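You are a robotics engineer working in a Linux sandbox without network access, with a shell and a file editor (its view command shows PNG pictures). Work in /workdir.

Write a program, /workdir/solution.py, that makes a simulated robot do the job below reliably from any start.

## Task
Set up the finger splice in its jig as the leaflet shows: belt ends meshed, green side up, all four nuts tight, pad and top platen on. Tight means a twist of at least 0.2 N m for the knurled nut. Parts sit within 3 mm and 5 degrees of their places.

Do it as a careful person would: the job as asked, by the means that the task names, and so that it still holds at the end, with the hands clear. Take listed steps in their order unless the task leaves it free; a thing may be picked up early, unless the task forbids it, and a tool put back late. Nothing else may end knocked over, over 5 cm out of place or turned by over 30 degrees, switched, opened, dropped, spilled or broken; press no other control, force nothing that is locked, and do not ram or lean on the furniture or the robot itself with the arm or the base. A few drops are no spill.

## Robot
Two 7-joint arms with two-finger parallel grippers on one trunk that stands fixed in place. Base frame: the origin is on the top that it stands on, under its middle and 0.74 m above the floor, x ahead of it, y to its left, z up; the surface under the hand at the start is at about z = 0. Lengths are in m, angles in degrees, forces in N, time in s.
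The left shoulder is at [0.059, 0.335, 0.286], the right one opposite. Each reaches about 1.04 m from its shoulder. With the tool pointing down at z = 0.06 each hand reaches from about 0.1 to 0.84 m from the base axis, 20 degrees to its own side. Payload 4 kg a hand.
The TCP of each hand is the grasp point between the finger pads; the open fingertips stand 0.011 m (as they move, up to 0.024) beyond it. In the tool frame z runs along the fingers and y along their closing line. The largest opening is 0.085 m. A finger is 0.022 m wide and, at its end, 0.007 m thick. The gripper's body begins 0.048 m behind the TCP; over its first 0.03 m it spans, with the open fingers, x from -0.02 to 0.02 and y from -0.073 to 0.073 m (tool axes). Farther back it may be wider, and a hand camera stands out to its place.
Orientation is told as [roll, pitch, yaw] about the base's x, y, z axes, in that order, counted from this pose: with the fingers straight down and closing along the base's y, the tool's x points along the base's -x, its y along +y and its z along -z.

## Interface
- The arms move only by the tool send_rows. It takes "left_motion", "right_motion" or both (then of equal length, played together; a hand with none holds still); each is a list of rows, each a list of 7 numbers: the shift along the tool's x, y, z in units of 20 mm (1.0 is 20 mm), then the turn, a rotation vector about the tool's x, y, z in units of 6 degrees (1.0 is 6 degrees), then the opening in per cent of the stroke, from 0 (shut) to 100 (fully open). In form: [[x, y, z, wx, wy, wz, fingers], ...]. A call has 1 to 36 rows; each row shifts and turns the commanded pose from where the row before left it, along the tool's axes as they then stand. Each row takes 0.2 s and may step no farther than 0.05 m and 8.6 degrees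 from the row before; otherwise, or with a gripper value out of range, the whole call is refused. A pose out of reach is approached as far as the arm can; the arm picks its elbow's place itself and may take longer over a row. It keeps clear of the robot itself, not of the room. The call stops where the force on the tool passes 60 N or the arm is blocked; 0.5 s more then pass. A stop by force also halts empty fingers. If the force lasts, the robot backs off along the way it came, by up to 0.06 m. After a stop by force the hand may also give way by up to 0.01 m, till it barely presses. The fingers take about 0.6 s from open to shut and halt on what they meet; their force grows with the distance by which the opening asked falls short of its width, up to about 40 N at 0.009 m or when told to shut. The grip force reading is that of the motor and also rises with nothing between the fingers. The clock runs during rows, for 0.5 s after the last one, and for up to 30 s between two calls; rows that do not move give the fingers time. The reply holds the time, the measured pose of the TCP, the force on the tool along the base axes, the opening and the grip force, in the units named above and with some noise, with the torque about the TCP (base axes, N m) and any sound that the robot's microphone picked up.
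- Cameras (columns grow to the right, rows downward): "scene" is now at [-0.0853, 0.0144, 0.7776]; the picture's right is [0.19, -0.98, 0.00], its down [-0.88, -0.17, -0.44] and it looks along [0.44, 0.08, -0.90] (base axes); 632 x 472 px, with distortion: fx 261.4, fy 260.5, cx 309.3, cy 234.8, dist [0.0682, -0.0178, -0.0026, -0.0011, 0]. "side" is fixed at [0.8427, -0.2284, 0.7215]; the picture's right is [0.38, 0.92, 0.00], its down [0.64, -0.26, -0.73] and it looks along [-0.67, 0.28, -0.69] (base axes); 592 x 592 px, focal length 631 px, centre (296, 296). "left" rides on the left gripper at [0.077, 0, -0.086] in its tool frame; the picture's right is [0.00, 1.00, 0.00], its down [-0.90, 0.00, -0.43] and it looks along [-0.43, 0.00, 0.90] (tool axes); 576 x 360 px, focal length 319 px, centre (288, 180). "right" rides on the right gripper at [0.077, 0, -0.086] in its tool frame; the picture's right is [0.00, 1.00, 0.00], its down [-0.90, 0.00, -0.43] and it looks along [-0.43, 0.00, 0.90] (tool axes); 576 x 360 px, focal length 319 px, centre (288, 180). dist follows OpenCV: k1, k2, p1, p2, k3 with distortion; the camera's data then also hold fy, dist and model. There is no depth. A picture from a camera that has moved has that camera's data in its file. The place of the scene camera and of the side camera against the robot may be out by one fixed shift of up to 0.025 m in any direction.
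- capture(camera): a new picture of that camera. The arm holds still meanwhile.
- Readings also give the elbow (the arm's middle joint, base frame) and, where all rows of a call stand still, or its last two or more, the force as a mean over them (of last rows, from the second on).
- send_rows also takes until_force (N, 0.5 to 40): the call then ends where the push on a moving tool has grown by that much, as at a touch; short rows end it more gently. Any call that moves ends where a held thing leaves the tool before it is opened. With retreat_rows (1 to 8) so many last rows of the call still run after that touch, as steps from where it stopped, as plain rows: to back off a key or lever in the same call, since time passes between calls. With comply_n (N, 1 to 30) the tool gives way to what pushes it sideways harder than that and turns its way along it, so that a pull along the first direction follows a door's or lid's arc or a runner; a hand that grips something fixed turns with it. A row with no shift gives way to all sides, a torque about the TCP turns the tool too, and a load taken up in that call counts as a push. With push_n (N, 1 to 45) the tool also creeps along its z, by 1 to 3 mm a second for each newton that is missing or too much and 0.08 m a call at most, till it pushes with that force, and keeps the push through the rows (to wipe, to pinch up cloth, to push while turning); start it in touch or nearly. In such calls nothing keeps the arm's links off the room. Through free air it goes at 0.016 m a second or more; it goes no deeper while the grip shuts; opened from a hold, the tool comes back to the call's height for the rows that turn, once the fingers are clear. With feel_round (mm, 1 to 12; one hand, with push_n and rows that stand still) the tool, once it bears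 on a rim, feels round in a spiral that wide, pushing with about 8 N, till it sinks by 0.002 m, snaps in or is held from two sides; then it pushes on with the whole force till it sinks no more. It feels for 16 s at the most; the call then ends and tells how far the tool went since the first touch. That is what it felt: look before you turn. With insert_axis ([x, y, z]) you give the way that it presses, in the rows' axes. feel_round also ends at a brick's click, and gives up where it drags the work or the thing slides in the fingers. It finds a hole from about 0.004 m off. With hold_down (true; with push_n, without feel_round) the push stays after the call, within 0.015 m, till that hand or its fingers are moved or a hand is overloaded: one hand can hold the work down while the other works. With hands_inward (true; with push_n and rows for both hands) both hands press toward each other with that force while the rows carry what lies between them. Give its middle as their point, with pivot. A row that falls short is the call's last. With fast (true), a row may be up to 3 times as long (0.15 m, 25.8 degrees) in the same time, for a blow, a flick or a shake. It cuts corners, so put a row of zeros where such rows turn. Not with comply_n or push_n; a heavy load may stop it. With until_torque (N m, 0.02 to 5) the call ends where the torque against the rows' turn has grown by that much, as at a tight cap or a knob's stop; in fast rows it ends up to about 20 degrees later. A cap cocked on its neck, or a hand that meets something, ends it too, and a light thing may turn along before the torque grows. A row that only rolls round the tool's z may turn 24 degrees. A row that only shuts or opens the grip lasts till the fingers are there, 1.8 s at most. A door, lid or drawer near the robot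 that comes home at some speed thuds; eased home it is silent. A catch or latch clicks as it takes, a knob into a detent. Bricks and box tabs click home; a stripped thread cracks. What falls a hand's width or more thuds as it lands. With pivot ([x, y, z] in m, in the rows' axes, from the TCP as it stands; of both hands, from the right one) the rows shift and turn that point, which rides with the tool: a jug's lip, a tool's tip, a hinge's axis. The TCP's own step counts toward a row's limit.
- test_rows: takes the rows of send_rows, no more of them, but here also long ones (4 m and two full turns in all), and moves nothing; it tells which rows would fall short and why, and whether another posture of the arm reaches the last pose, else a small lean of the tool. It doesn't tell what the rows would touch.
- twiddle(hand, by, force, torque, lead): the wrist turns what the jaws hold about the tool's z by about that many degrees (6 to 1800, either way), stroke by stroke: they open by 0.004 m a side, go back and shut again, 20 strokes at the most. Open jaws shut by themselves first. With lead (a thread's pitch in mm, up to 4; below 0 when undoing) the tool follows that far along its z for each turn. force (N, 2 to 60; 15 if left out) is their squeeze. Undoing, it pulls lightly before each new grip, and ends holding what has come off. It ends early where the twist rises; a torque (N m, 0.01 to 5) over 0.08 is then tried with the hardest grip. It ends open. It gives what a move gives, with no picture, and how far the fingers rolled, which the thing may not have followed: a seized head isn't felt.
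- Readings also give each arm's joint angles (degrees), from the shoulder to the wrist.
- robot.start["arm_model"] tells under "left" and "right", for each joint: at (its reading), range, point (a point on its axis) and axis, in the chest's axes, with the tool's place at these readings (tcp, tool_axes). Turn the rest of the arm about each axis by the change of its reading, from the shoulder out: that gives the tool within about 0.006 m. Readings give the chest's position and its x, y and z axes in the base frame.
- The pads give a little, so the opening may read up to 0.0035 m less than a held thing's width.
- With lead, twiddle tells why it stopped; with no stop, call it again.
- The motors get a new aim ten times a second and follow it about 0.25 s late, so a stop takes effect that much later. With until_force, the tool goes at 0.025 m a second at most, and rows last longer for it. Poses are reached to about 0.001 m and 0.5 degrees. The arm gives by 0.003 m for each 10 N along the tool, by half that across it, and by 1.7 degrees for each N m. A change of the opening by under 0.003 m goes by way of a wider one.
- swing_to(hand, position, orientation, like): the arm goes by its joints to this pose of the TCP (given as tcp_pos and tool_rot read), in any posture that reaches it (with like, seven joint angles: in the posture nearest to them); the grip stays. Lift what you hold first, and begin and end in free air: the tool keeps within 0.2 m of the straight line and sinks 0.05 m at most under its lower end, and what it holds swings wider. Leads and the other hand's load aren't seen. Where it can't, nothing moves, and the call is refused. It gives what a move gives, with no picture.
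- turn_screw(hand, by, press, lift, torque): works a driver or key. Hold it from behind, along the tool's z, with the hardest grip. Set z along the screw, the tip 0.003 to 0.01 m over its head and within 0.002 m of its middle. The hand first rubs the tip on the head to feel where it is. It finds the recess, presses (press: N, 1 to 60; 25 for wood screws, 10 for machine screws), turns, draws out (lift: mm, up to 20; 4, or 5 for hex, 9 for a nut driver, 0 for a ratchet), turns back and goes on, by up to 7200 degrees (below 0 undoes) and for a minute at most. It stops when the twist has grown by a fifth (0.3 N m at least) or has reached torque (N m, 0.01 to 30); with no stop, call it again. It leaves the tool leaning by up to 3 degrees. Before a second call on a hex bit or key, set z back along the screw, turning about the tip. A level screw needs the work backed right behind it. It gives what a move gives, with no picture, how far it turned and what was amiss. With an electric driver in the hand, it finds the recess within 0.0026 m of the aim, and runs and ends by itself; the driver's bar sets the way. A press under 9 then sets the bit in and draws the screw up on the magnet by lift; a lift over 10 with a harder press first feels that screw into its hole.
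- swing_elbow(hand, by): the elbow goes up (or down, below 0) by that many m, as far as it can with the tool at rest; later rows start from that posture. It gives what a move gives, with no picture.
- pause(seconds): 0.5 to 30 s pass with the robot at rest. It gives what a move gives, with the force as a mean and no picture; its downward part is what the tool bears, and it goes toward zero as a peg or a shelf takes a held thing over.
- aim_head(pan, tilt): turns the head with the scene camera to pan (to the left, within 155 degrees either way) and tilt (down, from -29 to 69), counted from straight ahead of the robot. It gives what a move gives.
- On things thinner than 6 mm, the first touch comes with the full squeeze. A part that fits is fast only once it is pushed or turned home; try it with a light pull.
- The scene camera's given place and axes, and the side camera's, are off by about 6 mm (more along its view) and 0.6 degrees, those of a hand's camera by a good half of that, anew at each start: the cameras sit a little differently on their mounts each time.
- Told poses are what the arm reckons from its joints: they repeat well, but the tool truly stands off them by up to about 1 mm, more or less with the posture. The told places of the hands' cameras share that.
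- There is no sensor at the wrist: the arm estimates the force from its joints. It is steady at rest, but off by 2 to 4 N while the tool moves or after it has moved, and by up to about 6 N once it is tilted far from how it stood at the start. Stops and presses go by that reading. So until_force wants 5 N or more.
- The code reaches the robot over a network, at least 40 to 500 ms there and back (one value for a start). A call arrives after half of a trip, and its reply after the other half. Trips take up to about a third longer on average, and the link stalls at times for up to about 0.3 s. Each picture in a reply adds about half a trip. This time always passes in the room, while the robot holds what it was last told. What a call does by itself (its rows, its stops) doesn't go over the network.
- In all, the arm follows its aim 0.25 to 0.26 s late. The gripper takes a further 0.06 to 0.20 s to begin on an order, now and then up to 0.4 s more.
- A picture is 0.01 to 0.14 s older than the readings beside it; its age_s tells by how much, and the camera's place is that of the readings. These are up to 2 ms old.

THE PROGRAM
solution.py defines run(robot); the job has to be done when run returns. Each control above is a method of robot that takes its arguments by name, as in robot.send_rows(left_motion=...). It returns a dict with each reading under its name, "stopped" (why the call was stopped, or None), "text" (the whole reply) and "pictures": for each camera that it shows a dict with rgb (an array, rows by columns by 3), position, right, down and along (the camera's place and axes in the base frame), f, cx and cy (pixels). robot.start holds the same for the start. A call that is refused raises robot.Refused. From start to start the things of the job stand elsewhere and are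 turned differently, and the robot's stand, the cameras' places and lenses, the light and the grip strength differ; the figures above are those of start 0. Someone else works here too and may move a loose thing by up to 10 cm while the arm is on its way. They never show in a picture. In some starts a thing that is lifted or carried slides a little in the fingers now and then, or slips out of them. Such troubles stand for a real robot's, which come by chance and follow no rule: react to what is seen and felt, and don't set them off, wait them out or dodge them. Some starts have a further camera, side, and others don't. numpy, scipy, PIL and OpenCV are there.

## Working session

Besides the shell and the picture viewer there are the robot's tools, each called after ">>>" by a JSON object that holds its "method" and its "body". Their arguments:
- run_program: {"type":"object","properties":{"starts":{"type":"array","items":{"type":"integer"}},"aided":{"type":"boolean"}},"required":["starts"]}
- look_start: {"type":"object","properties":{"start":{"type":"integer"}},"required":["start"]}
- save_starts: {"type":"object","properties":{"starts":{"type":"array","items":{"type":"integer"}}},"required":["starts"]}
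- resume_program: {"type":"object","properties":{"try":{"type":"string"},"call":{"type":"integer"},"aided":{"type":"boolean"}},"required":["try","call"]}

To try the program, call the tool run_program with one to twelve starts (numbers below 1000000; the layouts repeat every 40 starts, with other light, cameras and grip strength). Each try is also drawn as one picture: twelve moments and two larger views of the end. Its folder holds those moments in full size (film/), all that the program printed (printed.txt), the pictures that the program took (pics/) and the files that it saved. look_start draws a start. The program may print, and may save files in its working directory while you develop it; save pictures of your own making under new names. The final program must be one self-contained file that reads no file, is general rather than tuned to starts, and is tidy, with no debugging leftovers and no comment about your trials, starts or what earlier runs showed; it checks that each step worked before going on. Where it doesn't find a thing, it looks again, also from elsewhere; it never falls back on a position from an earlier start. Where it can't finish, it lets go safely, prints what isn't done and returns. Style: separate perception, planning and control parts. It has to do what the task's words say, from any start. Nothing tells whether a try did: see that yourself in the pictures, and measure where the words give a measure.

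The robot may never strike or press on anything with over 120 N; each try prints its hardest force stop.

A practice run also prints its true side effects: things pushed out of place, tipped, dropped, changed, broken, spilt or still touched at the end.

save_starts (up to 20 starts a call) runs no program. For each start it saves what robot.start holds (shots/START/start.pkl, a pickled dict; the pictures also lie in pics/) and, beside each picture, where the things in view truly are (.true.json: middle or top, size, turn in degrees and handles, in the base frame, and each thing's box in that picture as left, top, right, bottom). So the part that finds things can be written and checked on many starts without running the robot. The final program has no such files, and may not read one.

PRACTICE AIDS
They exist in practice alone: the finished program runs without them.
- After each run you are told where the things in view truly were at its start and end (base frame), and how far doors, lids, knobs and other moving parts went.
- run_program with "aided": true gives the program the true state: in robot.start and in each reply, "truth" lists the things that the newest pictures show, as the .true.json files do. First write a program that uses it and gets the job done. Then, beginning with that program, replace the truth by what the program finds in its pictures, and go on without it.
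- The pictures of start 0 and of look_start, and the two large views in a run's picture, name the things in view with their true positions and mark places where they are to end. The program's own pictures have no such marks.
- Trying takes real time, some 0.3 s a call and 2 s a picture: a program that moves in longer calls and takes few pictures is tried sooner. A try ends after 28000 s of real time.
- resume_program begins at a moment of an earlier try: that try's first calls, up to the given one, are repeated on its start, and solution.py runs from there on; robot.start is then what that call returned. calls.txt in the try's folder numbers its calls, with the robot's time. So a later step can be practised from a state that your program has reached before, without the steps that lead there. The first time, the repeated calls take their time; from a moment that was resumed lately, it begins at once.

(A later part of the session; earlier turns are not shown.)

View /workdir/dev/m2.png

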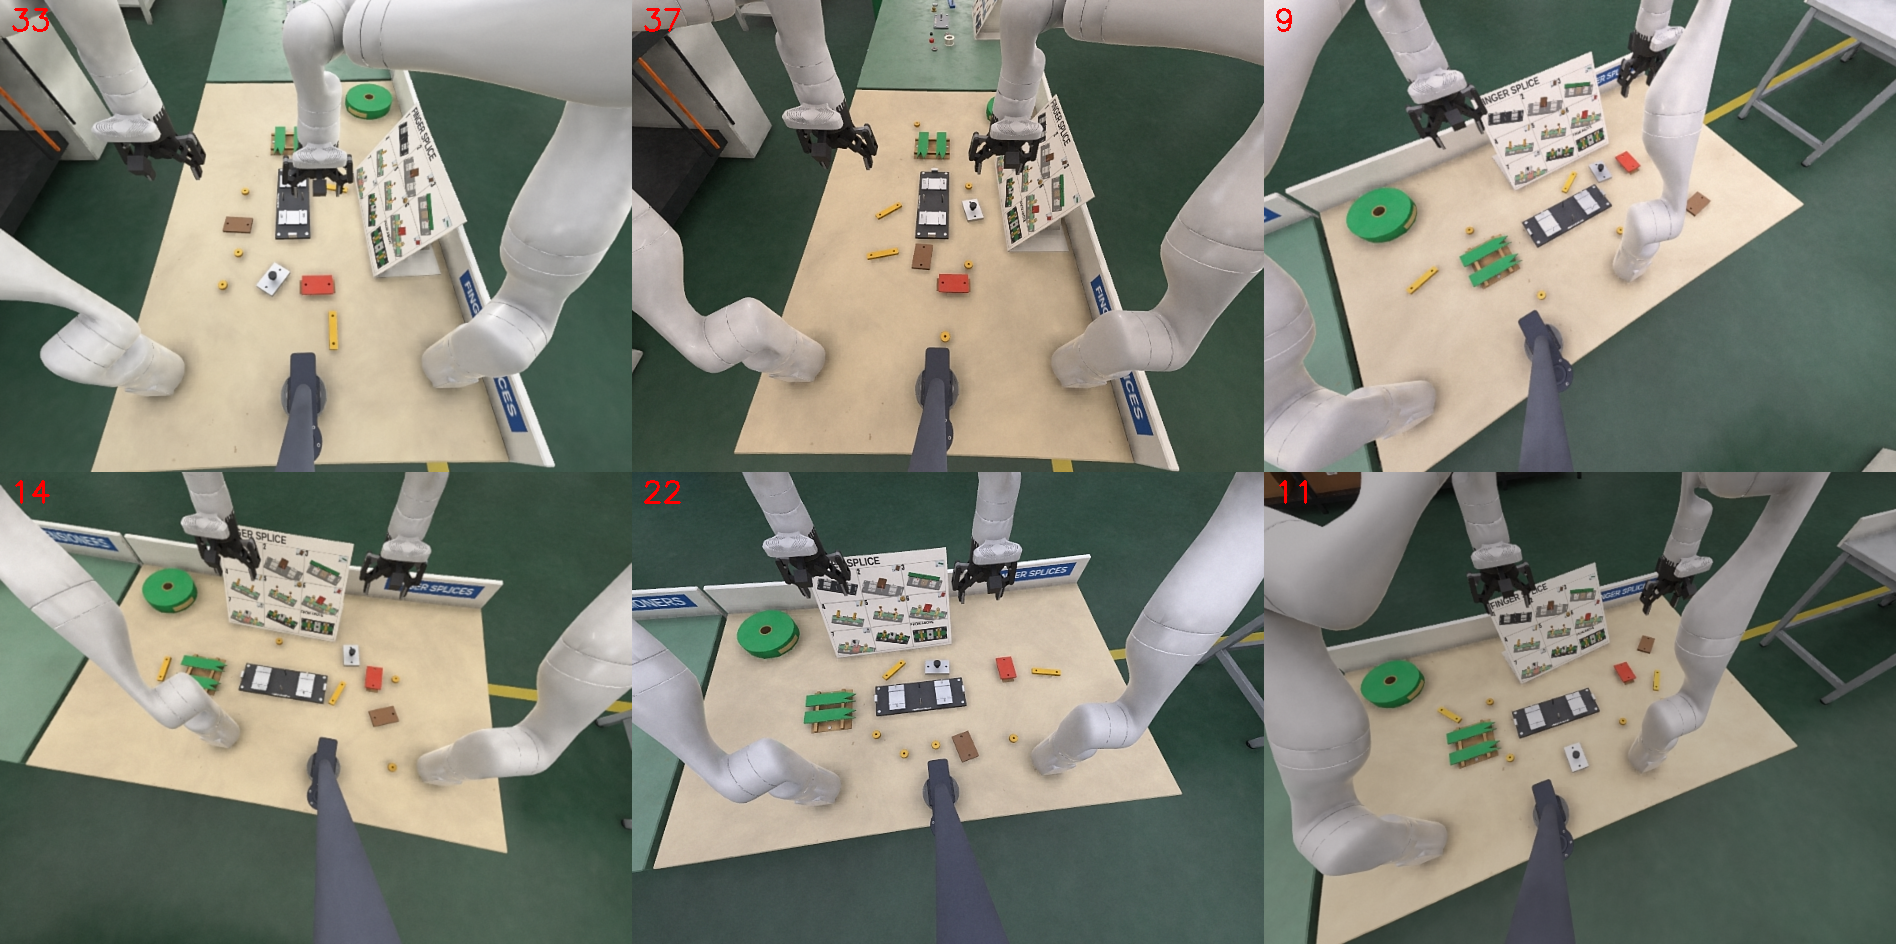

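```bash
cd /workdir; cat > dev/base0.py <<'E'
import numpy as np, pickle
from scipy.spatial.transform import Rotation as Rot
R0=np.diag([-1.,1,-1])
def rot_of(rpy): return Rot.from_euler('xyz',rpy,degrees=True).as_matrix()@R0
def rpy_of(R): return Rot.from_matrix(R@R0).as_euler('xyz',degrees=True)
class Arm:
    def __init__(s,robot,hand):
        s.r=robot; s.h=hand; s.take(robot.start); s.grip=100
    def take(s,rep):
        s.rep=rep; s.p=np.array(rep[s.h+'_tcp_pos']); s.R=rot_of(rep[s.h+'_tool_rot'])
    def rows(s,p,R,step=0.045,n=None):
        d=np.array(p)-s.p; w=Rot.from_matrix(s.R.T@R).as_rotvec()
        n=n or max(1,int(np.ceil(max(np.linalg.norm(d)/step,np.degrees(np.linalg.norm(w))/8))))
        Rk=s.R; out=[]
        for k in range(n):
            out.append([*map(float,Rk.T@d/n/0.02),*map(float,np.degrees(w)/n/6),s.grip]); Rk=Rk@Rot.from_rotvec(w/n).as_matrix()
        return out
    def go(s,p,R=None,step=0.045,n=None,**k):
        R=s.R if R is None else R
        rep=s.r.send_rows(**{s.h+'_motion':s.rows(p,R,step,n)},**k); s.take(rep); return rep
    def cam_go(s,c,R):
        return s.go(np.array(c)-R@np.array([0.077,0,-0.086]),R)
E
cat dev/base0.py > solution.py; cat >> solution.py <<'E'
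def run(robot):
    L=Arm(robot,'left'); R=Arm(robot,'right')
    pics=[]
    def cap(h):
        rep=robot.capture(camera=h); pics.append(rep['pictures'][h]); return rep
    rep=R.go([0.36,-0.21,0.36]); print(rep['text'], list(rep), list(rep['pictures']))
    for z,x in ((0.31,0.36),(0.22,0.33),):
        for y in (-0.2,-0.09,0.02):
            rep=R.cam_go([x,y,z],rot_of([0,-25,0])); print(rep['text']); cap('right')
    for y in (-0.2,-0.09,0.02):
        rep=R.cam_go([0.33,y,0.15],rot_of([0,-25,0])); cap('right')
    R.go([0.3,-0.03,0.2],rot_of([0,0,0]))
    R.cam_go([0.255,-0.03,0.25],rot_of([0,25,0])); cap('right')
    for y in (-0.11,-0.03,0.05):
        R.cam_go([0.2,y,0.16],rot_of([0,0,0])); cap('right')
    R.go([0.3,-0.33,0.2],rot_of([0,0,0]))
    R.cam_go([0.27,-0.33,0.15],rot_of([0,0,0])); cap('right')
    R.cam_go([0.28,-0.25,0.15],rot_of([0,0,0])); cap('right')
    R.cam_go([0.31,-0.17,0.17],rot_of([0,0,0])); cap('right')
    L.go([0.3,0.27,0.2])
    L.cam_go([0.255,0.27,0.2],rot_of([0,25,0])); cap('left')
    L.cam_go([0.18,0.27,0.15],rot_of([0,0,0])); rep=cap('left')
    print(rep['text'])
    print(robot.test_rows(left_motion=[[0,0,0,0,0,20,100]]))
    print(robot.test_rows(left_motion=[[0,0,0,0,0,-20,100]]))
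    print(robot.test_rows(left_motion=[[-40,0,0,0,0,0,100]]))
    pickle.dump(pics,open('pics.pkl','wb'))
E
```

```text
(no output)
```

>>> {"method": "run_program", "body": {"starts": [0], "aided": true}}

```text
start 0: the program ran to its end; ended at 36 s after 43 calls; force stops 0; side effects: none; picture: runs/004_start0/film.png
truly, at the start (base frame, m): lower platen middle [0.129, 0.029, 0.005], turned 143.0 degrees; fingered belt end middle [0.218, 0.27, 0.017], turned -90.0 degrees; fingered belt end middle [0.292, 0.27, 0.017], turned -90.0 degrees; clamp bar middle [0.428, 0.304, 0.005], turned 67.0 degrees; clamp bar middle [0.123, -0.117, 0.005], turned 59.0 degrees; silicone pad middle [0.34, -0.33, 0.015], turned -90.0 degrees; top platen middle [0.384, -0.166, 0.019], turned 1.0 degrees; knurled nut middle [0.335, 0.396, 0.008], turned -53.0 degrees; knurled nut middle [0.388, 0.179, 0.008], turned 118.0 degrees; knurled nut middle [0.412, -0.067, 0.008], turned -42.0 degrees; knurled nut middle [0.352, -0.251, 0.008], turned 149.0 degrees; leaflet middle [0.557, -0.091, 0.133], turned -93.0 degrees; green belting coil middle [0.585, 0.5, 0.02], turned -60.0 degrees
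truly, at the end (base frame, m): lower platen middle [0.129, 0.029, 0.005], turned 143.0 degrees; fingered belt end middle [0.218, 0.27, 0.017], turned -90.0 degrees; fingered belt end middle [0.292, 0.27, 0.017], turned -90.0 degrees; clamp bar middle [0.428, 0.304, 0.005], turned 67.0 degrees; clamp bar middle [0.123, -0.117, 0.005], turned 59.0 degrees; silicone pad middle [0.34, -0.33, 0.015], turned -90.0 degrees; top platen middle [0.384, -0.166, 0.019], turned 1.0 degrees; knurled nut middle [0.335, 0.396, 0.008], turned -53.0 degrees; knurled nut middle [0.388, 0.179, 0.008], turned 118.0 degrees; knurled nut middle [0.412, -0.067, 0.008], turned -42.0 degrees; knurled nut middle [0.352, -0.251, 0.008], turned 149.0 degrees; leaflet middle [0.557, -0.091, 0.133], turned -93.0 degrees; green belting coil middle [0.585, 0.5, 0.02], turned -60.0 degrees
133], 'size': [0.42, 0.193, 0.265], 'yaw': -93.0, 'tilt': 0, 'foot_top_z': [0.0, 0.265]}, {'name': 'green belting coil', 'centre': [0.585, 0.5, 0.02], 'size': [0.19, 0.185, 0.04], 'yaw': -60.0, 'tilt': 0, 'foot_top_z': [0.0, 0.04]}], 'pictures': {}}
{'stopped': None, 'text': 'left hand would fall short: row 1 (row 1: joint 4, 7 at its end (1 is at the shoulder); short by 0.282 m and 0.0 degrees; no clear posture reaches the last pose from here)', 'left hand would fall short': 'row 1 (row 1: joint 4, 7 at its end (1 is at the shoulder); short by 0.282 m and 0.0 degrees; no clear posture reaches the last pose from here)', 'truth': [{'name': 'lower platen', 'centre': [0.129, 0.029, 0.005], 'size': [0.056, 0.086, 0.01], 'yaw': 143.0, 'tilt': 0, 'foot_top_z': [0.0, 0.01]}, {'name': 'fingered belt end', 'centre': [0.218, 0.27, 0.017], 'size': [0.159, 0.04, 0.005], 'yaw': -90.0, 'tilt': 0, 'foot_top_z': [0.014, 0.019]}, {'name':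 'fingered belt end', 'centre': [0.292, 0.27, 0.017], 'size': [0.159, 0.04, 0.005], 'yaw': -90.0, 'tilt': 0, 'foot_top_z': [0.014, 0.019]}, {'name': 'clamp bar', 'centre': [0.428, 0.304, 0.005], 'size': [0.02, 0.096, 0.01], 'yaw': 67.0, 'tilt': 0, 'foot_top_z': [0.0, 0.01]}, {'name': 'clamp bar', 'centre': [0.123, -0.117, 0.005], 'size': [0.02, 0.096, 0.01], 'yaw': 59.0, 'tilt': 0, 'foot_top_z': [0.0, 0.01]}, {'name': 'silicone pad', 'centre': [0.34, -0.33, 0.015], 'size': [0.056, 0.086, 0.005], 'yaw': -90.0, 'tilt': 0, 'foot_top_z': [0.012, 0.017]}, {'name': 'top platen', 'centre': [0.384, -0.166, 0.019], 'size': [0.056, 0.086, 0.038], 'yaw': 1.0, 'tilt': 0, 'foot_top_z': [0.0, 0.038]}, {'name': 'knurled nut', 'centre': [0.335, 0.396, 0.008], 'size': [0.026, 0.026, 0.016], 'yaw': -53.0, 'tilt': 0, 'foot_top_z': [0.0, 0.016]}, {'name': 'knurled nut', 'centre': [0.388, 0.179, 0.008], 'size': [0.026, 0.026, 0.016], 'yaw': 118.0, 'tilt': 0, 'foot_top_z': [0.0, 0.016]}, {'name': 'knurled nut', 'centre': [0.412, -0.067, 0.008], 'size': [0.026, 0.026, 0.016], 'yaw': -42.0, 'tilt': 0, 'foot_top_z': [0.0, 0.016]}, {'name': 'knurled nut', 'centre': [0.352, -0.251, 0.008], 'size': [0.026, 0.026, 0.016], 'yaw': 149.0, 'tilt': 0, 'foot_top_z': [0.0, 0.016]}, {'name': 'leaflet', 'centre': [0.557, -0.091, 0.133], 'size': [0.42, 0.193, 0.265], 'yaw': -93.0, 'tilt': 0, 'foot_top_z': [0.0, 0.265]}, {'name': 'green belting coil', 'centre': [0.585, 0.5, 0.02], 'size': [0.19, 0.185, 0.04], 'yaw': -60.0, 'tilt': 0, 'foot_top_z': [0.0, 0.04]}], 'pictures': {}}
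```

```bash
cd /workdir; ls runs/004_start0 runs/004_start0/pics | head -70; cut -c1-300 runs/004_start0/printed.txt | head -24;  cut -c1-400 runs/004_start0/printed.txt | tail -3; head -5 runs/004_start0/calls.txt | cut -c1-300; python3 - <<'E'
import pickle,cv2,numpy as np
P=pickle.load(open('runs/004_start0/pics.pkl','rb'))
ims=[p['rgb'][::-1,::-1,::-1] for p in P]
cv2.imwrite('dev/a.png',np.vstack([np.hstack(ims[i:i+3][::-1]) for i in (0,3,6)]))
cv2.imwrite('dev/b.png',np.vstack([np.hstack(ims[i:i+3]) for i in (9,12,15)]))
E
```

```text
runs/004_start0:
calls.txt
film
film.png
pics
pics.pkl
printed.txt
solution.py

runs/004_start0/pics:
000_left.json
000_left.png
000_right.json
000_right.png
000_scene.json
000_scene.png
000_side.json
000_side.png
003_right.json
003_right.png
005_right.json
005_right.png
008_right.json
008_right.png
010_right.json
010_right.png
012_right.json
012_right.png
015_right.json
015_right.png
017_right.json
017_right.png
019_right.json
019_right.png
022_right.json
022_right.png
025_right.json
025_right.png
027_right.json
027_right.png
030_right.json
030_right.png
032_right.json
032_right.png
036_right.json
036_right.png
038_right.json
038_right.png
040_right.json
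040_right.png
044_left.json
044_left.png
046_left.json
046_left.png
t: 1.0
left_tcp_pos: [0.4202, 0.1863, 0.2748]
left_tool_rot: [0.0, 0.0, 0.0]
left_wrist_force: [0.9, 1.9, -1.4]
left_moment: [-0.18, 0.05, 0.07]
left_width: 0.0852
left_grip_force: 0.1
left_joint angles: [-8.7, 17.0, -39.5, 96.8, 11.4, 70.3, 146.7]
left_elbow: [0.1771, 0.3551, 0.6891]
right_tcp_pos: [0.3604, -0.2099, 0.3602]
right_tool_rot: [-0.1, -0.2, 0.0]
right_wrist_force: [-0.4, -0.3, 1.9]
right_moment: [0.12, 0.02, -0.15]
right_width: 0.0852
right_grip_force: 0.0
right_joint angles: [-46.7, 11.9, -81.1, 93.8, 12.0, 84.3, 144.6]
right_elbow: [0.1082, -0.3961, 0.6991]
right joints allow a turn about the tool's z of: [330.0, -80.0]
chest position: [-0.0, 0.0, 0.286]
chest axes: [[1.0, 0.0, 0.0], [0.0, 1.0, 0.0], [0.0, 0.0, 1.0]]
head pan, tilt: [10.9, 63.6] ['stopped', 'text', 't', 'left_tcp_pos', 'left_tool_rot', 'left_wrist_force', 'left_moment', 'left_width', 'left_grip_force', 'left_joint angles', 'left_elbow', 'right_tcp_pos', 'right_tool_rot', 'right_wrist_force', 'right_moment', 'right_width', 'right_grip_force', 'ri
t: 2.4
left_tcp_pos: [0.4202, 0.1862, 0.275]
left_tool_rot: [0.0, 0.0, 0.0]
{'stopped': None, 'text': 'every row is in reach', 'every row is in reach': '', 'truth': [{'name': 'lower platen', 'centre': [0.129, 0.029, 0.005], 'size': [0.056, 0.086, 0.01], 'yaw': 143.0, 'tilt': 0, 'foot_top_z': [0.0, 0.01]}, {'name': 'fingered belt end', 'centre': [0.218, 0.27, 0.017], 'size': [0.159, 0.04, 0.005], 'yaw': -90.0, 'tilt': 0, 'foot_top_z': [0.014, 0.019]}, {'name': 'fingered be
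{'stopped': None, 'text': 'every row is in reach', 'every row is in reach': '', 'truth': [{'name': 'lower platen', 'centre': [0.129, 0.029, 0.005], 'size': [0.056, 0.086, 0.01], 'yaw': 143.0, 'tilt': 0, 'foot_top_z': [0.0, 0.01]}, {'name': 'fingered belt end', 'centre': [0.218, 0.27, 0.017], 'size': [0.159, 0.04, 0.005], 'yaw': -90.0, 'tilt': 0, 'foot_top_z': [0.014, 0.019]}, {'name': 'fingered be
{'stopped': None, 'text': 'left hand would fall short: row 1 (row 1: joint 4, 7 at its end (1 is at the shoulder); short by 0.282 m and 0.0 degrees; no clear posture reaches the last pose from here)', 'left hand would fall short': 'row 1 (row 1: joint 4, 7 at its end (1 is at the shoulder); short by 0.282 m and 0.0 degrees; no clear posture reaches the last pose from here)', 'truth': [{'name': 'lo
1 1.0 s send_rows
2 2.4 s send_rows
3 2.5 s capture
4 3.9 s send_rows
5 4.0 s capture
```

View /workdir/dev/a.png

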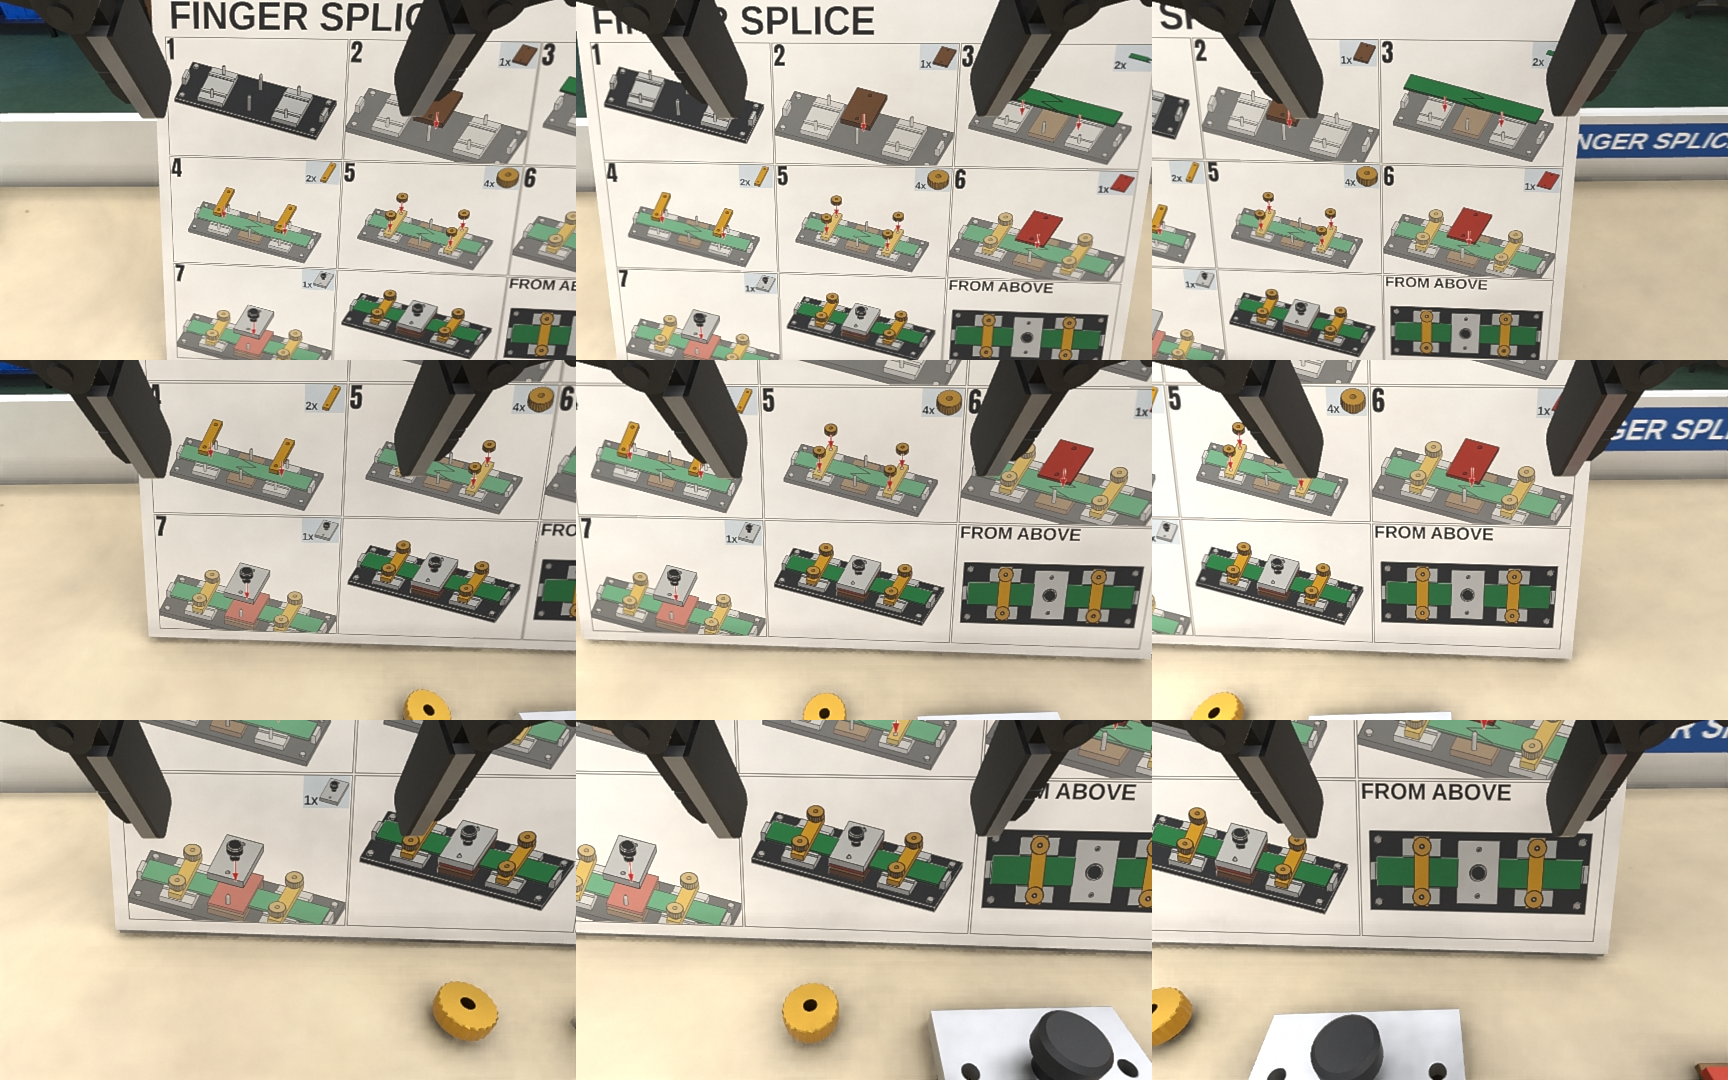

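View /workdir/dev/b.png

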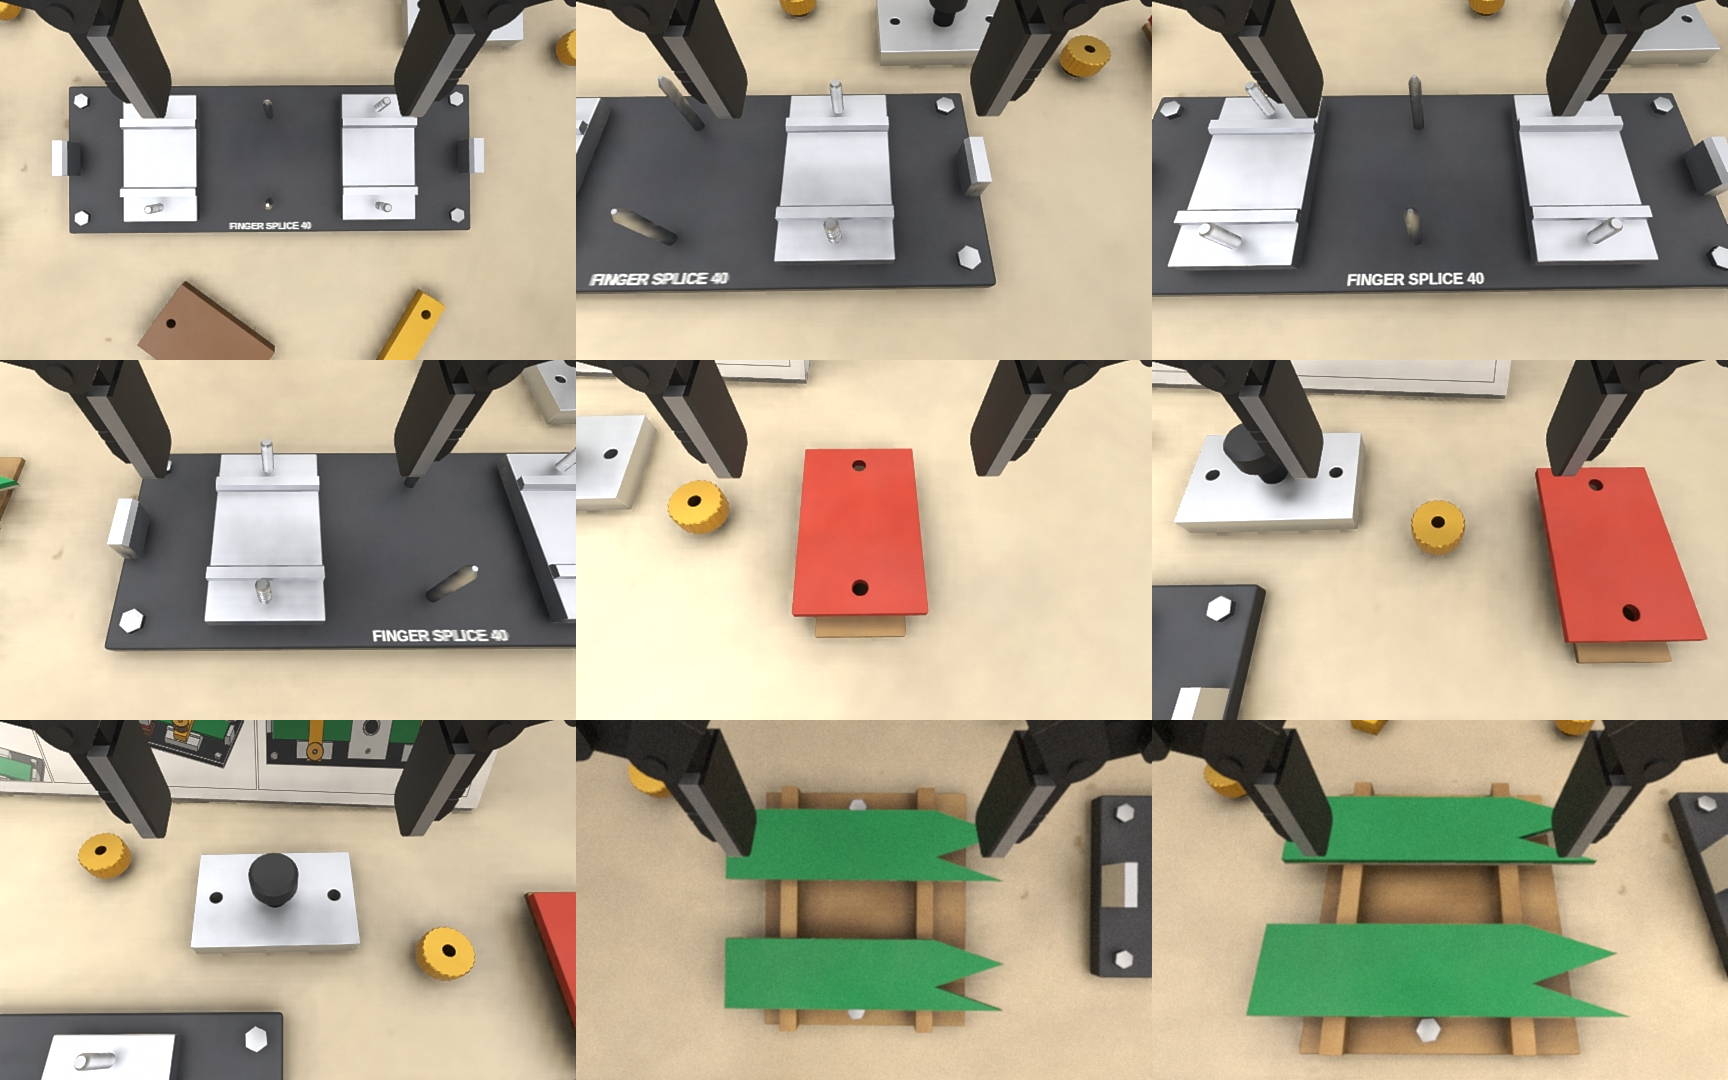

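View /workdir/runs/004_start0/film.png

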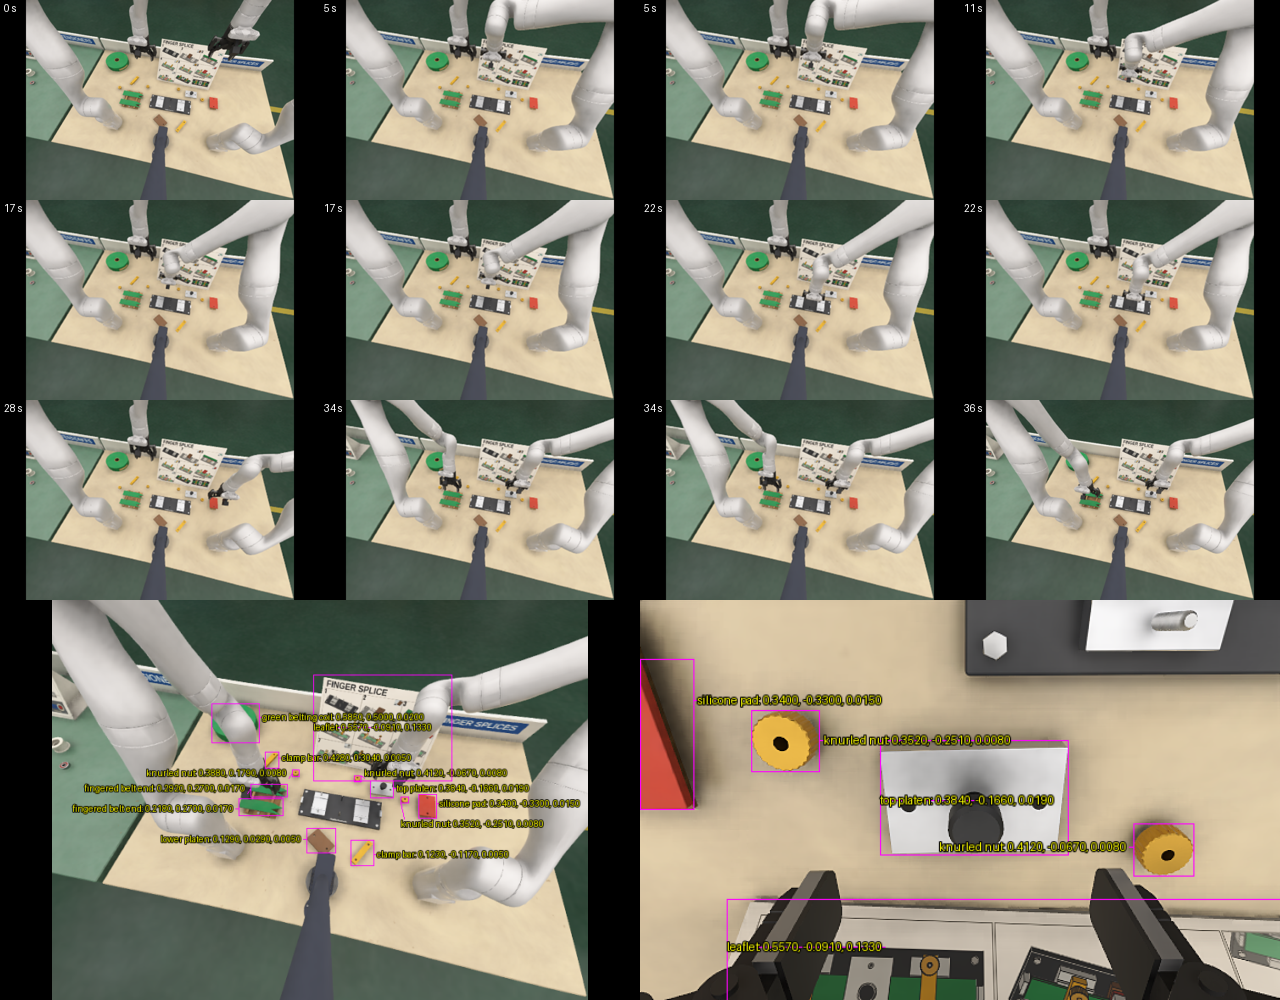

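```bash
cd /workdir; cat dev/base0.py > solution.py; cat >> solution.py <<'E'
def run(robot):
    L=Arm(robot,'left'); R=Arm(robot,'right')
    pics=[]
    def cap(A):
        rep=robot.capture(camera=A.h); p=dict(rep['pictures'][A.h]); p['tcp']=rep[A.h+'_tcp_pos']; p['rot']=rep[A.h+'_tool_rot']; p['q']=rep[A.h+'_joint angles']; p['w']=rep[A.h+'_width']; pics.append(p); return rep
    R.go([0.3,-0.15,0.25])
    J=np.array([0.255,-0.03,0])
    for h in (0.12,0.06):
      for yaw in (0,-45,-90,-135,-180,-225,-270)[::(1 if h>0.1 else -1)]:
        R.go(J+[0,0,h],rot_of([0,0,yaw])); cap(R)
    # close and low views
    for p,r in (([0.24,-0.11,0.055],[0,0,0]),([0.24,0.05,0.055],[0,0,0]),([0.23,-0.03,0.06],[0,0,0])):
        R.go(p,rot_of(r)); cap(R)
    R.go([0.255,-0.1,0.15])
    R.go([0.255,-0.1,0.15],rot_of([0,0,-90]))
    R.go([0.255,-0.1,0.15],rot_of([0,0,-180]))
    R.go([0.255,-0.1,0.15],rot_of([0,0,-270]))
    Rr=Rot.from_euler('z',90,degrees=True).as_matrix()
    for pitch,c in ((-25,[0.255,-0.24,0.12]),(-45,[0.255,-0.3,0.14])):
        R.cam_go(c,Rr@rot_of([0,pitch,0])); cap(R)
    R.go([0.255,-0.1,0.15],rot_of([0,0,-270]))
    R.go([0.255,-0.1,0.15],rot_of([0,0,-180]))
    R.go([0.255,-0.1,0.15],rot_of([0,0,-90]))
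    R.go([0.3,-0.25,0.15],rot_of([0,0,0]))
    R.go([0.352,-0.251,0.025]); cap(R)
    R.go([0.352,-0.251,0.1]);R.go([0.34,-0.33,0.1])
    R.go([0.34,-0.33,0.035]); cap(R)
    R.go([0.34,-0.33,0.1]); R.go([0.384,-0.166,0.1]); R.go([0.384,-0.166,0.05]); cap(R); R.go([0.384,-0.166,0.15])
    R.go([0.255,-0.1,0.2]);R.go([0.255,-0.1,0.2],rot_of([0,0,-90]))
    R.go([0.255,0.27,0.1]) if 0 else None
    pickle.dump(pics,open('pics.pkl','wb'))
E
```

```text
(no output)
```

>>> {"method": "run_program", "body": {"starts": [0], "aided": true}}

```text
start 0: the program crashed; ended at 3 s after 3 calls; force stops 0; side effects: none; picture: runs/005_start0/film.png
truly, at the start (base frame, m): lower platen middle [0.129, 0.029, 0.005], turned 143.0 degrees; fingered belt end middle [0.218, 0.27, 0.017], turned -90.0 degrees; fingered belt end middle [0.292, 0.27, 0.017], turned -90.0 degrees; clamp bar middle [0.428, 0.304, 0.005], turned 67.0 degrees; clamp bar middle [0.123, -0.117, 0.005], turned 59.0 degrees; silicone pad middle [0.34, -0.33, 0.015], turned -90.0 degrees; top platen middle [0.384, -0.166, 0.019], turned 1.0 degrees; knurled nut middle [0.335, 0.396, 0.008], turned -53.0 degrees; knurled nut middle [0.388, 0.179, 0.008], turned 118.0 degrees; knurled nut middle [0.412, -0.067, 0.008], turned -42.0 degrees; knurled nut middle [0.352, -0.251, 0.008], turned 149.0 degrees; leaflet middle [0.557, -0.091, 0.133], turned -93.0 degrees; green belting coil middle [0.585, 0.5, 0.02], turned -60.0 degrees
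truly, at the end (base frame, m): lower platen middle [0.129, 0.029, 0.005], turned 143.0 degrees; fingered belt end middle [0.218, 0.27, 0.017], turned -90.0 degrees; fingered belt end middle [0.292, 0.27, 0.017], turned -90.0 degrees; clamp bar middle [0.428, 0.304, 0.005], turned 67.0 degrees; clamp bar middle [0.123, -0.117, 0.005], turned 59.0 degrees; silicone pad middle [0.34, -0.33, 0.015], turned -90.0 degrees; top platen middle [0.384, -0.166, 0.019], turned 1.0 degrees; knurled nut middle [0.335, 0.396, 0.008], turned -53.0 degrees; knurled nut middle [0.388, 0.179, 0.008], turned 118.0 degrees; knurled nut middle [0.412, -0.067, 0.008], turned -42.0 degrees; knurled nut middle [0.352, -0.251, 0.008], turned 149.0 degrees; leaflet middle [0.557, -0.091, 0.133], turned -93.0 degrees; green belting coil middle [0.585, 0.5, 0.02], turned -60.0 degrees
Traceback (most recent call last):
  File "solution.py", line 32, in run
    R.go(J+[0,0,h],rot_of([0,0,yaw])); cap(R)
                                       ~~~^^^
  File "solution.py", line 27, in cap
    rep=robot.capture(camera=A.h); p=dict(rep['pictures'][A.h]); p['tcp']=rep[A.h+'_tcp_pos']; p['rot']=rep[A.h+'_tool_rot']; p['q']=rep[A.h+'_joint angles']; p['w']=rep[A.h+'_width']; pics.append(p); return rep
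                                                                          ~~~^^^^^^^^^^^^^^^^
KeyError: 'right_tcp_pos'
```

```bash
cd /workdir; sed -i "s/p=dict(rep\['pictures'\]\[A.h\]);/p=dict(rep['pictures'][A.h]); rep=A.rep;/" solution.py; cat > dev/look.py <<'E'
import pickle,cv2,numpy as np,sys
def grid(ims,n):
    ims=list(ims)
    while len(ims)%n: ims.append(ims[0]*0)
    return np.vstack([np.hstack(ims[i:i+n]) for i in range(0,len(ims),n)])
E
```

```text
(no output)
```

>>> {"method": "run_program", "body": {"starts": [0], "aided": true}}

```text
start 0: the program ran to its end; ended at 71 s after 60 calls; force stops 0; side effects: none; picture: runs/006_start0/film.png
truly, at the start (base frame, m): lower platen middle [0.129, 0.029, 0.005], turned 143.0 degrees; fingered belt end middle [0.218, 0.27, 0.017], turned -90.0 degrees; fingered belt end middle [0.292, 0.27, 0.017], turned -90.0 degrees; clamp bar middle [0.428, 0.304, 0.005], turned 67.0 degrees; clamp bar middle [0.123, -0.117, 0.005], turned 59.0 degrees; silicone pad middle [0.34, -0.33, 0.015], turned -90.0 degrees; top platen middle [0.384, -0.166, 0.019], turned 1.0 degrees; knurled nut middle [0.335, 0.396, 0.008], turned -53.0 degrees; knurled nut middle [0.388, 0.179, 0.008], turned 118.0 degrees; knurled nut middle [0.412, -0.067, 0.008], turned -42.0 degrees; knurled nut middle [0.352, -0.251, 0.008], turned 149.0 degrees; leaflet middle [0.557, -0.091, 0.133], turned -93.0 degrees; green belting coil middle [0.585, 0.5, 0.02], turned -60.0 degrees
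truly, at the end (base frame, m): lower platen middle [0.129, 0.029, 0.005], turned 143.0 degrees; fingered belt end middle [0.218, 0.27, 0.017], turned -90.0 degrees; fingered belt end middle [0.292, 0.27, 0.017], turned -90.0 degrees; clamp bar middle [0.428, 0.304, 0.005], turned 67.0 degrees; clamp bar middle [0.123, -0.117, 0.005], turned 59.0 degrees; silicone pad middle [0.34, -0.33, 0.015], turned -90.0 degrees; top platen middle [0.384, -0.166, 0.019], turned 1.0 degrees; knurled nut middle [0.335, 0.396, 0.008], turned -53.0 degrees; knurled nut middle [0.388, 0.179, 0.008], turned 118.0 degrees; knurled nut middle [0.412, -0.067, 0.008], turned -42.0 degrees; knurled nut middle [0.352, -0.251, 0.008], turned 149.0 degrees; leaflet middle [0.557, -0.091, 0.133], turned -93.0 degrees; green belting coil middle [0.585, 0.5, 0.02], turned -60.0 degrees
```

```bash
cd /workdir; python3 - <<'E'
import sys; sys.path.insert(0,'dev')
from look import *
P=pickle.load(open('runs/006_start0/pics.pkl','rb'))
for i,p in enumerate(P): print(i,p['tcp'],p['rot'],p['q'])
ims=[p['rgb'][::-1,::-1,::-1] for p in P]
cv2.imwrite('dev/a.png',grid([ims[i] for i in (0,2,11,14,16,17,18,19,21)],3))
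E
```

```text
0 [0.2544, -0.0291, 0.1206] [0.0, 0.1, 0.0] [20.0, 32.9, -52.0, 117.3, 35.7, 47.0, 86.8]
1 [0.255, -0.0304, 0.1195] [-0.1, 0.2, -45.0] [27.3, 28.4, -39.7, 117.7, 26.2, 42.8, 51.7]
2 [0.2552, -0.0297, 0.1204] [0.0, 0.0, -89.9] [36.3, 25.3, -27.1, 117.9, 17.5, 40.5, 15.5]
3 [0.2548, -0.0305, 0.1198] [-0.1, 0.1, -135.3] [45.5, 23.4, -14.7, 118.6, 9.2, 38.9, -21.5]
4 [0.2549, -0.0296, 0.1198] [-0.3, 0.1, -180.0] [54.5, 22.5, -2.8, 118.9, 1.6, 38.4, -58.3]
5 [0.2546, -0.03, 0.1198] [-0.1, 0.1, 135.0] [64.1, 22.4, 9.3, 119.1, -5.5, 38.9, -96.2]
6 [0.2551, -0.03, 0.1198] [0.3, 0.1, 90.3] [72.7, 23.2, 21.2, 119.1, -13.0, 40.1, -132.7]
7 [0.2561, -0.0297, 0.0604] [-0.2, 0.0, 89.9] [69.6, 30.9, 17.3, 122.6, -18.1, 28.7, -128.7]
8 [0.2546, -0.0301, 0.0597] [0.0, 0.3, 135.4] [60.9, 30.4, 5.2, 122.4, -5.2, 27.5, -96.4]
9 [0.2547, -0.0301, 0.0598] [-0.1, -0.2, 179.7] [51.4, 30.8, -7.1, 122.0, 7.5, 27.6, -64.4]
10 [0.255, -0.0301, 0.0599] [0.1, -0.1, -135.0] [41.9, 32.5, -20.3, 121.5, 22.4, 29.6, -33.9]
11 [0.2552, -0.0308, 0.0601] [-0.1, -0.1, -90.0] [33.3, 35.2, -32.3, 121.2, 34.4, 33.0, -0.7]
12 [0.2551, -0.0297, 0.0598] [0.3, 0.1, -44.8] [26.0, 39.0, -43.8, 121.3, 45.8, 37.4, 33.6]
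13 [0.2552, -0.0298, 0.0599] [0.1, 0.0, 0.1] [19.5, 44.8, -55.4, 120.8, 55.2, 44.9, 69.4]
14 [0.2398, -0.1108, 0.0554] [0.1, -0.1, 0.0] [11.8, 39.2, -54.2, 134.5, 60.4, 36.1, 66.4]
15 [0.2406, 0.0211, 0.0506] [-4.8, -0.1, -0.7] [30.3, 50.4, -53.8, 109.9, 52.2, 54.3, 67.3]
16 [0.2305, -0.0005, 0.059] [4.4, 0.1, 0.3] [23.4, 44.1, -54.6, 122.3, 58.0, 39.5, 63.2]
17 [0.2554, -0.1266, 0.0899] [-0.3, -19.7, 90.4] [-4.4, 24.2, -39.6, 145.0, -16.3, 5.5, -104.7]
18 [0.2559, -0.1278, 0.091] [-0.2, -20.2, 90.4] [-7.5, 25.0, -42.5, 145.0, -7.3, 5.4, -113.1]
19 [0.3509, -0.2507, 0.0243] [0.2, 0.2, -0.2] [-31.5, 66.9, -77.7, 132.0, 79.7, 65.7, 84.1]
20 [0.3398, -0.3297, 0.0353] [0.2, 0.0, -0.2] [-48.1, 67.7, -82.3, 135.6, 79.0, 68.8, 96.0]
21 [0.3836, -0.1662, 0.0501] [0.1, 0.1, -0.2] [-18.2, 63.7, -77.3, 120.0, 71.9, 66.7, 84.7]
```

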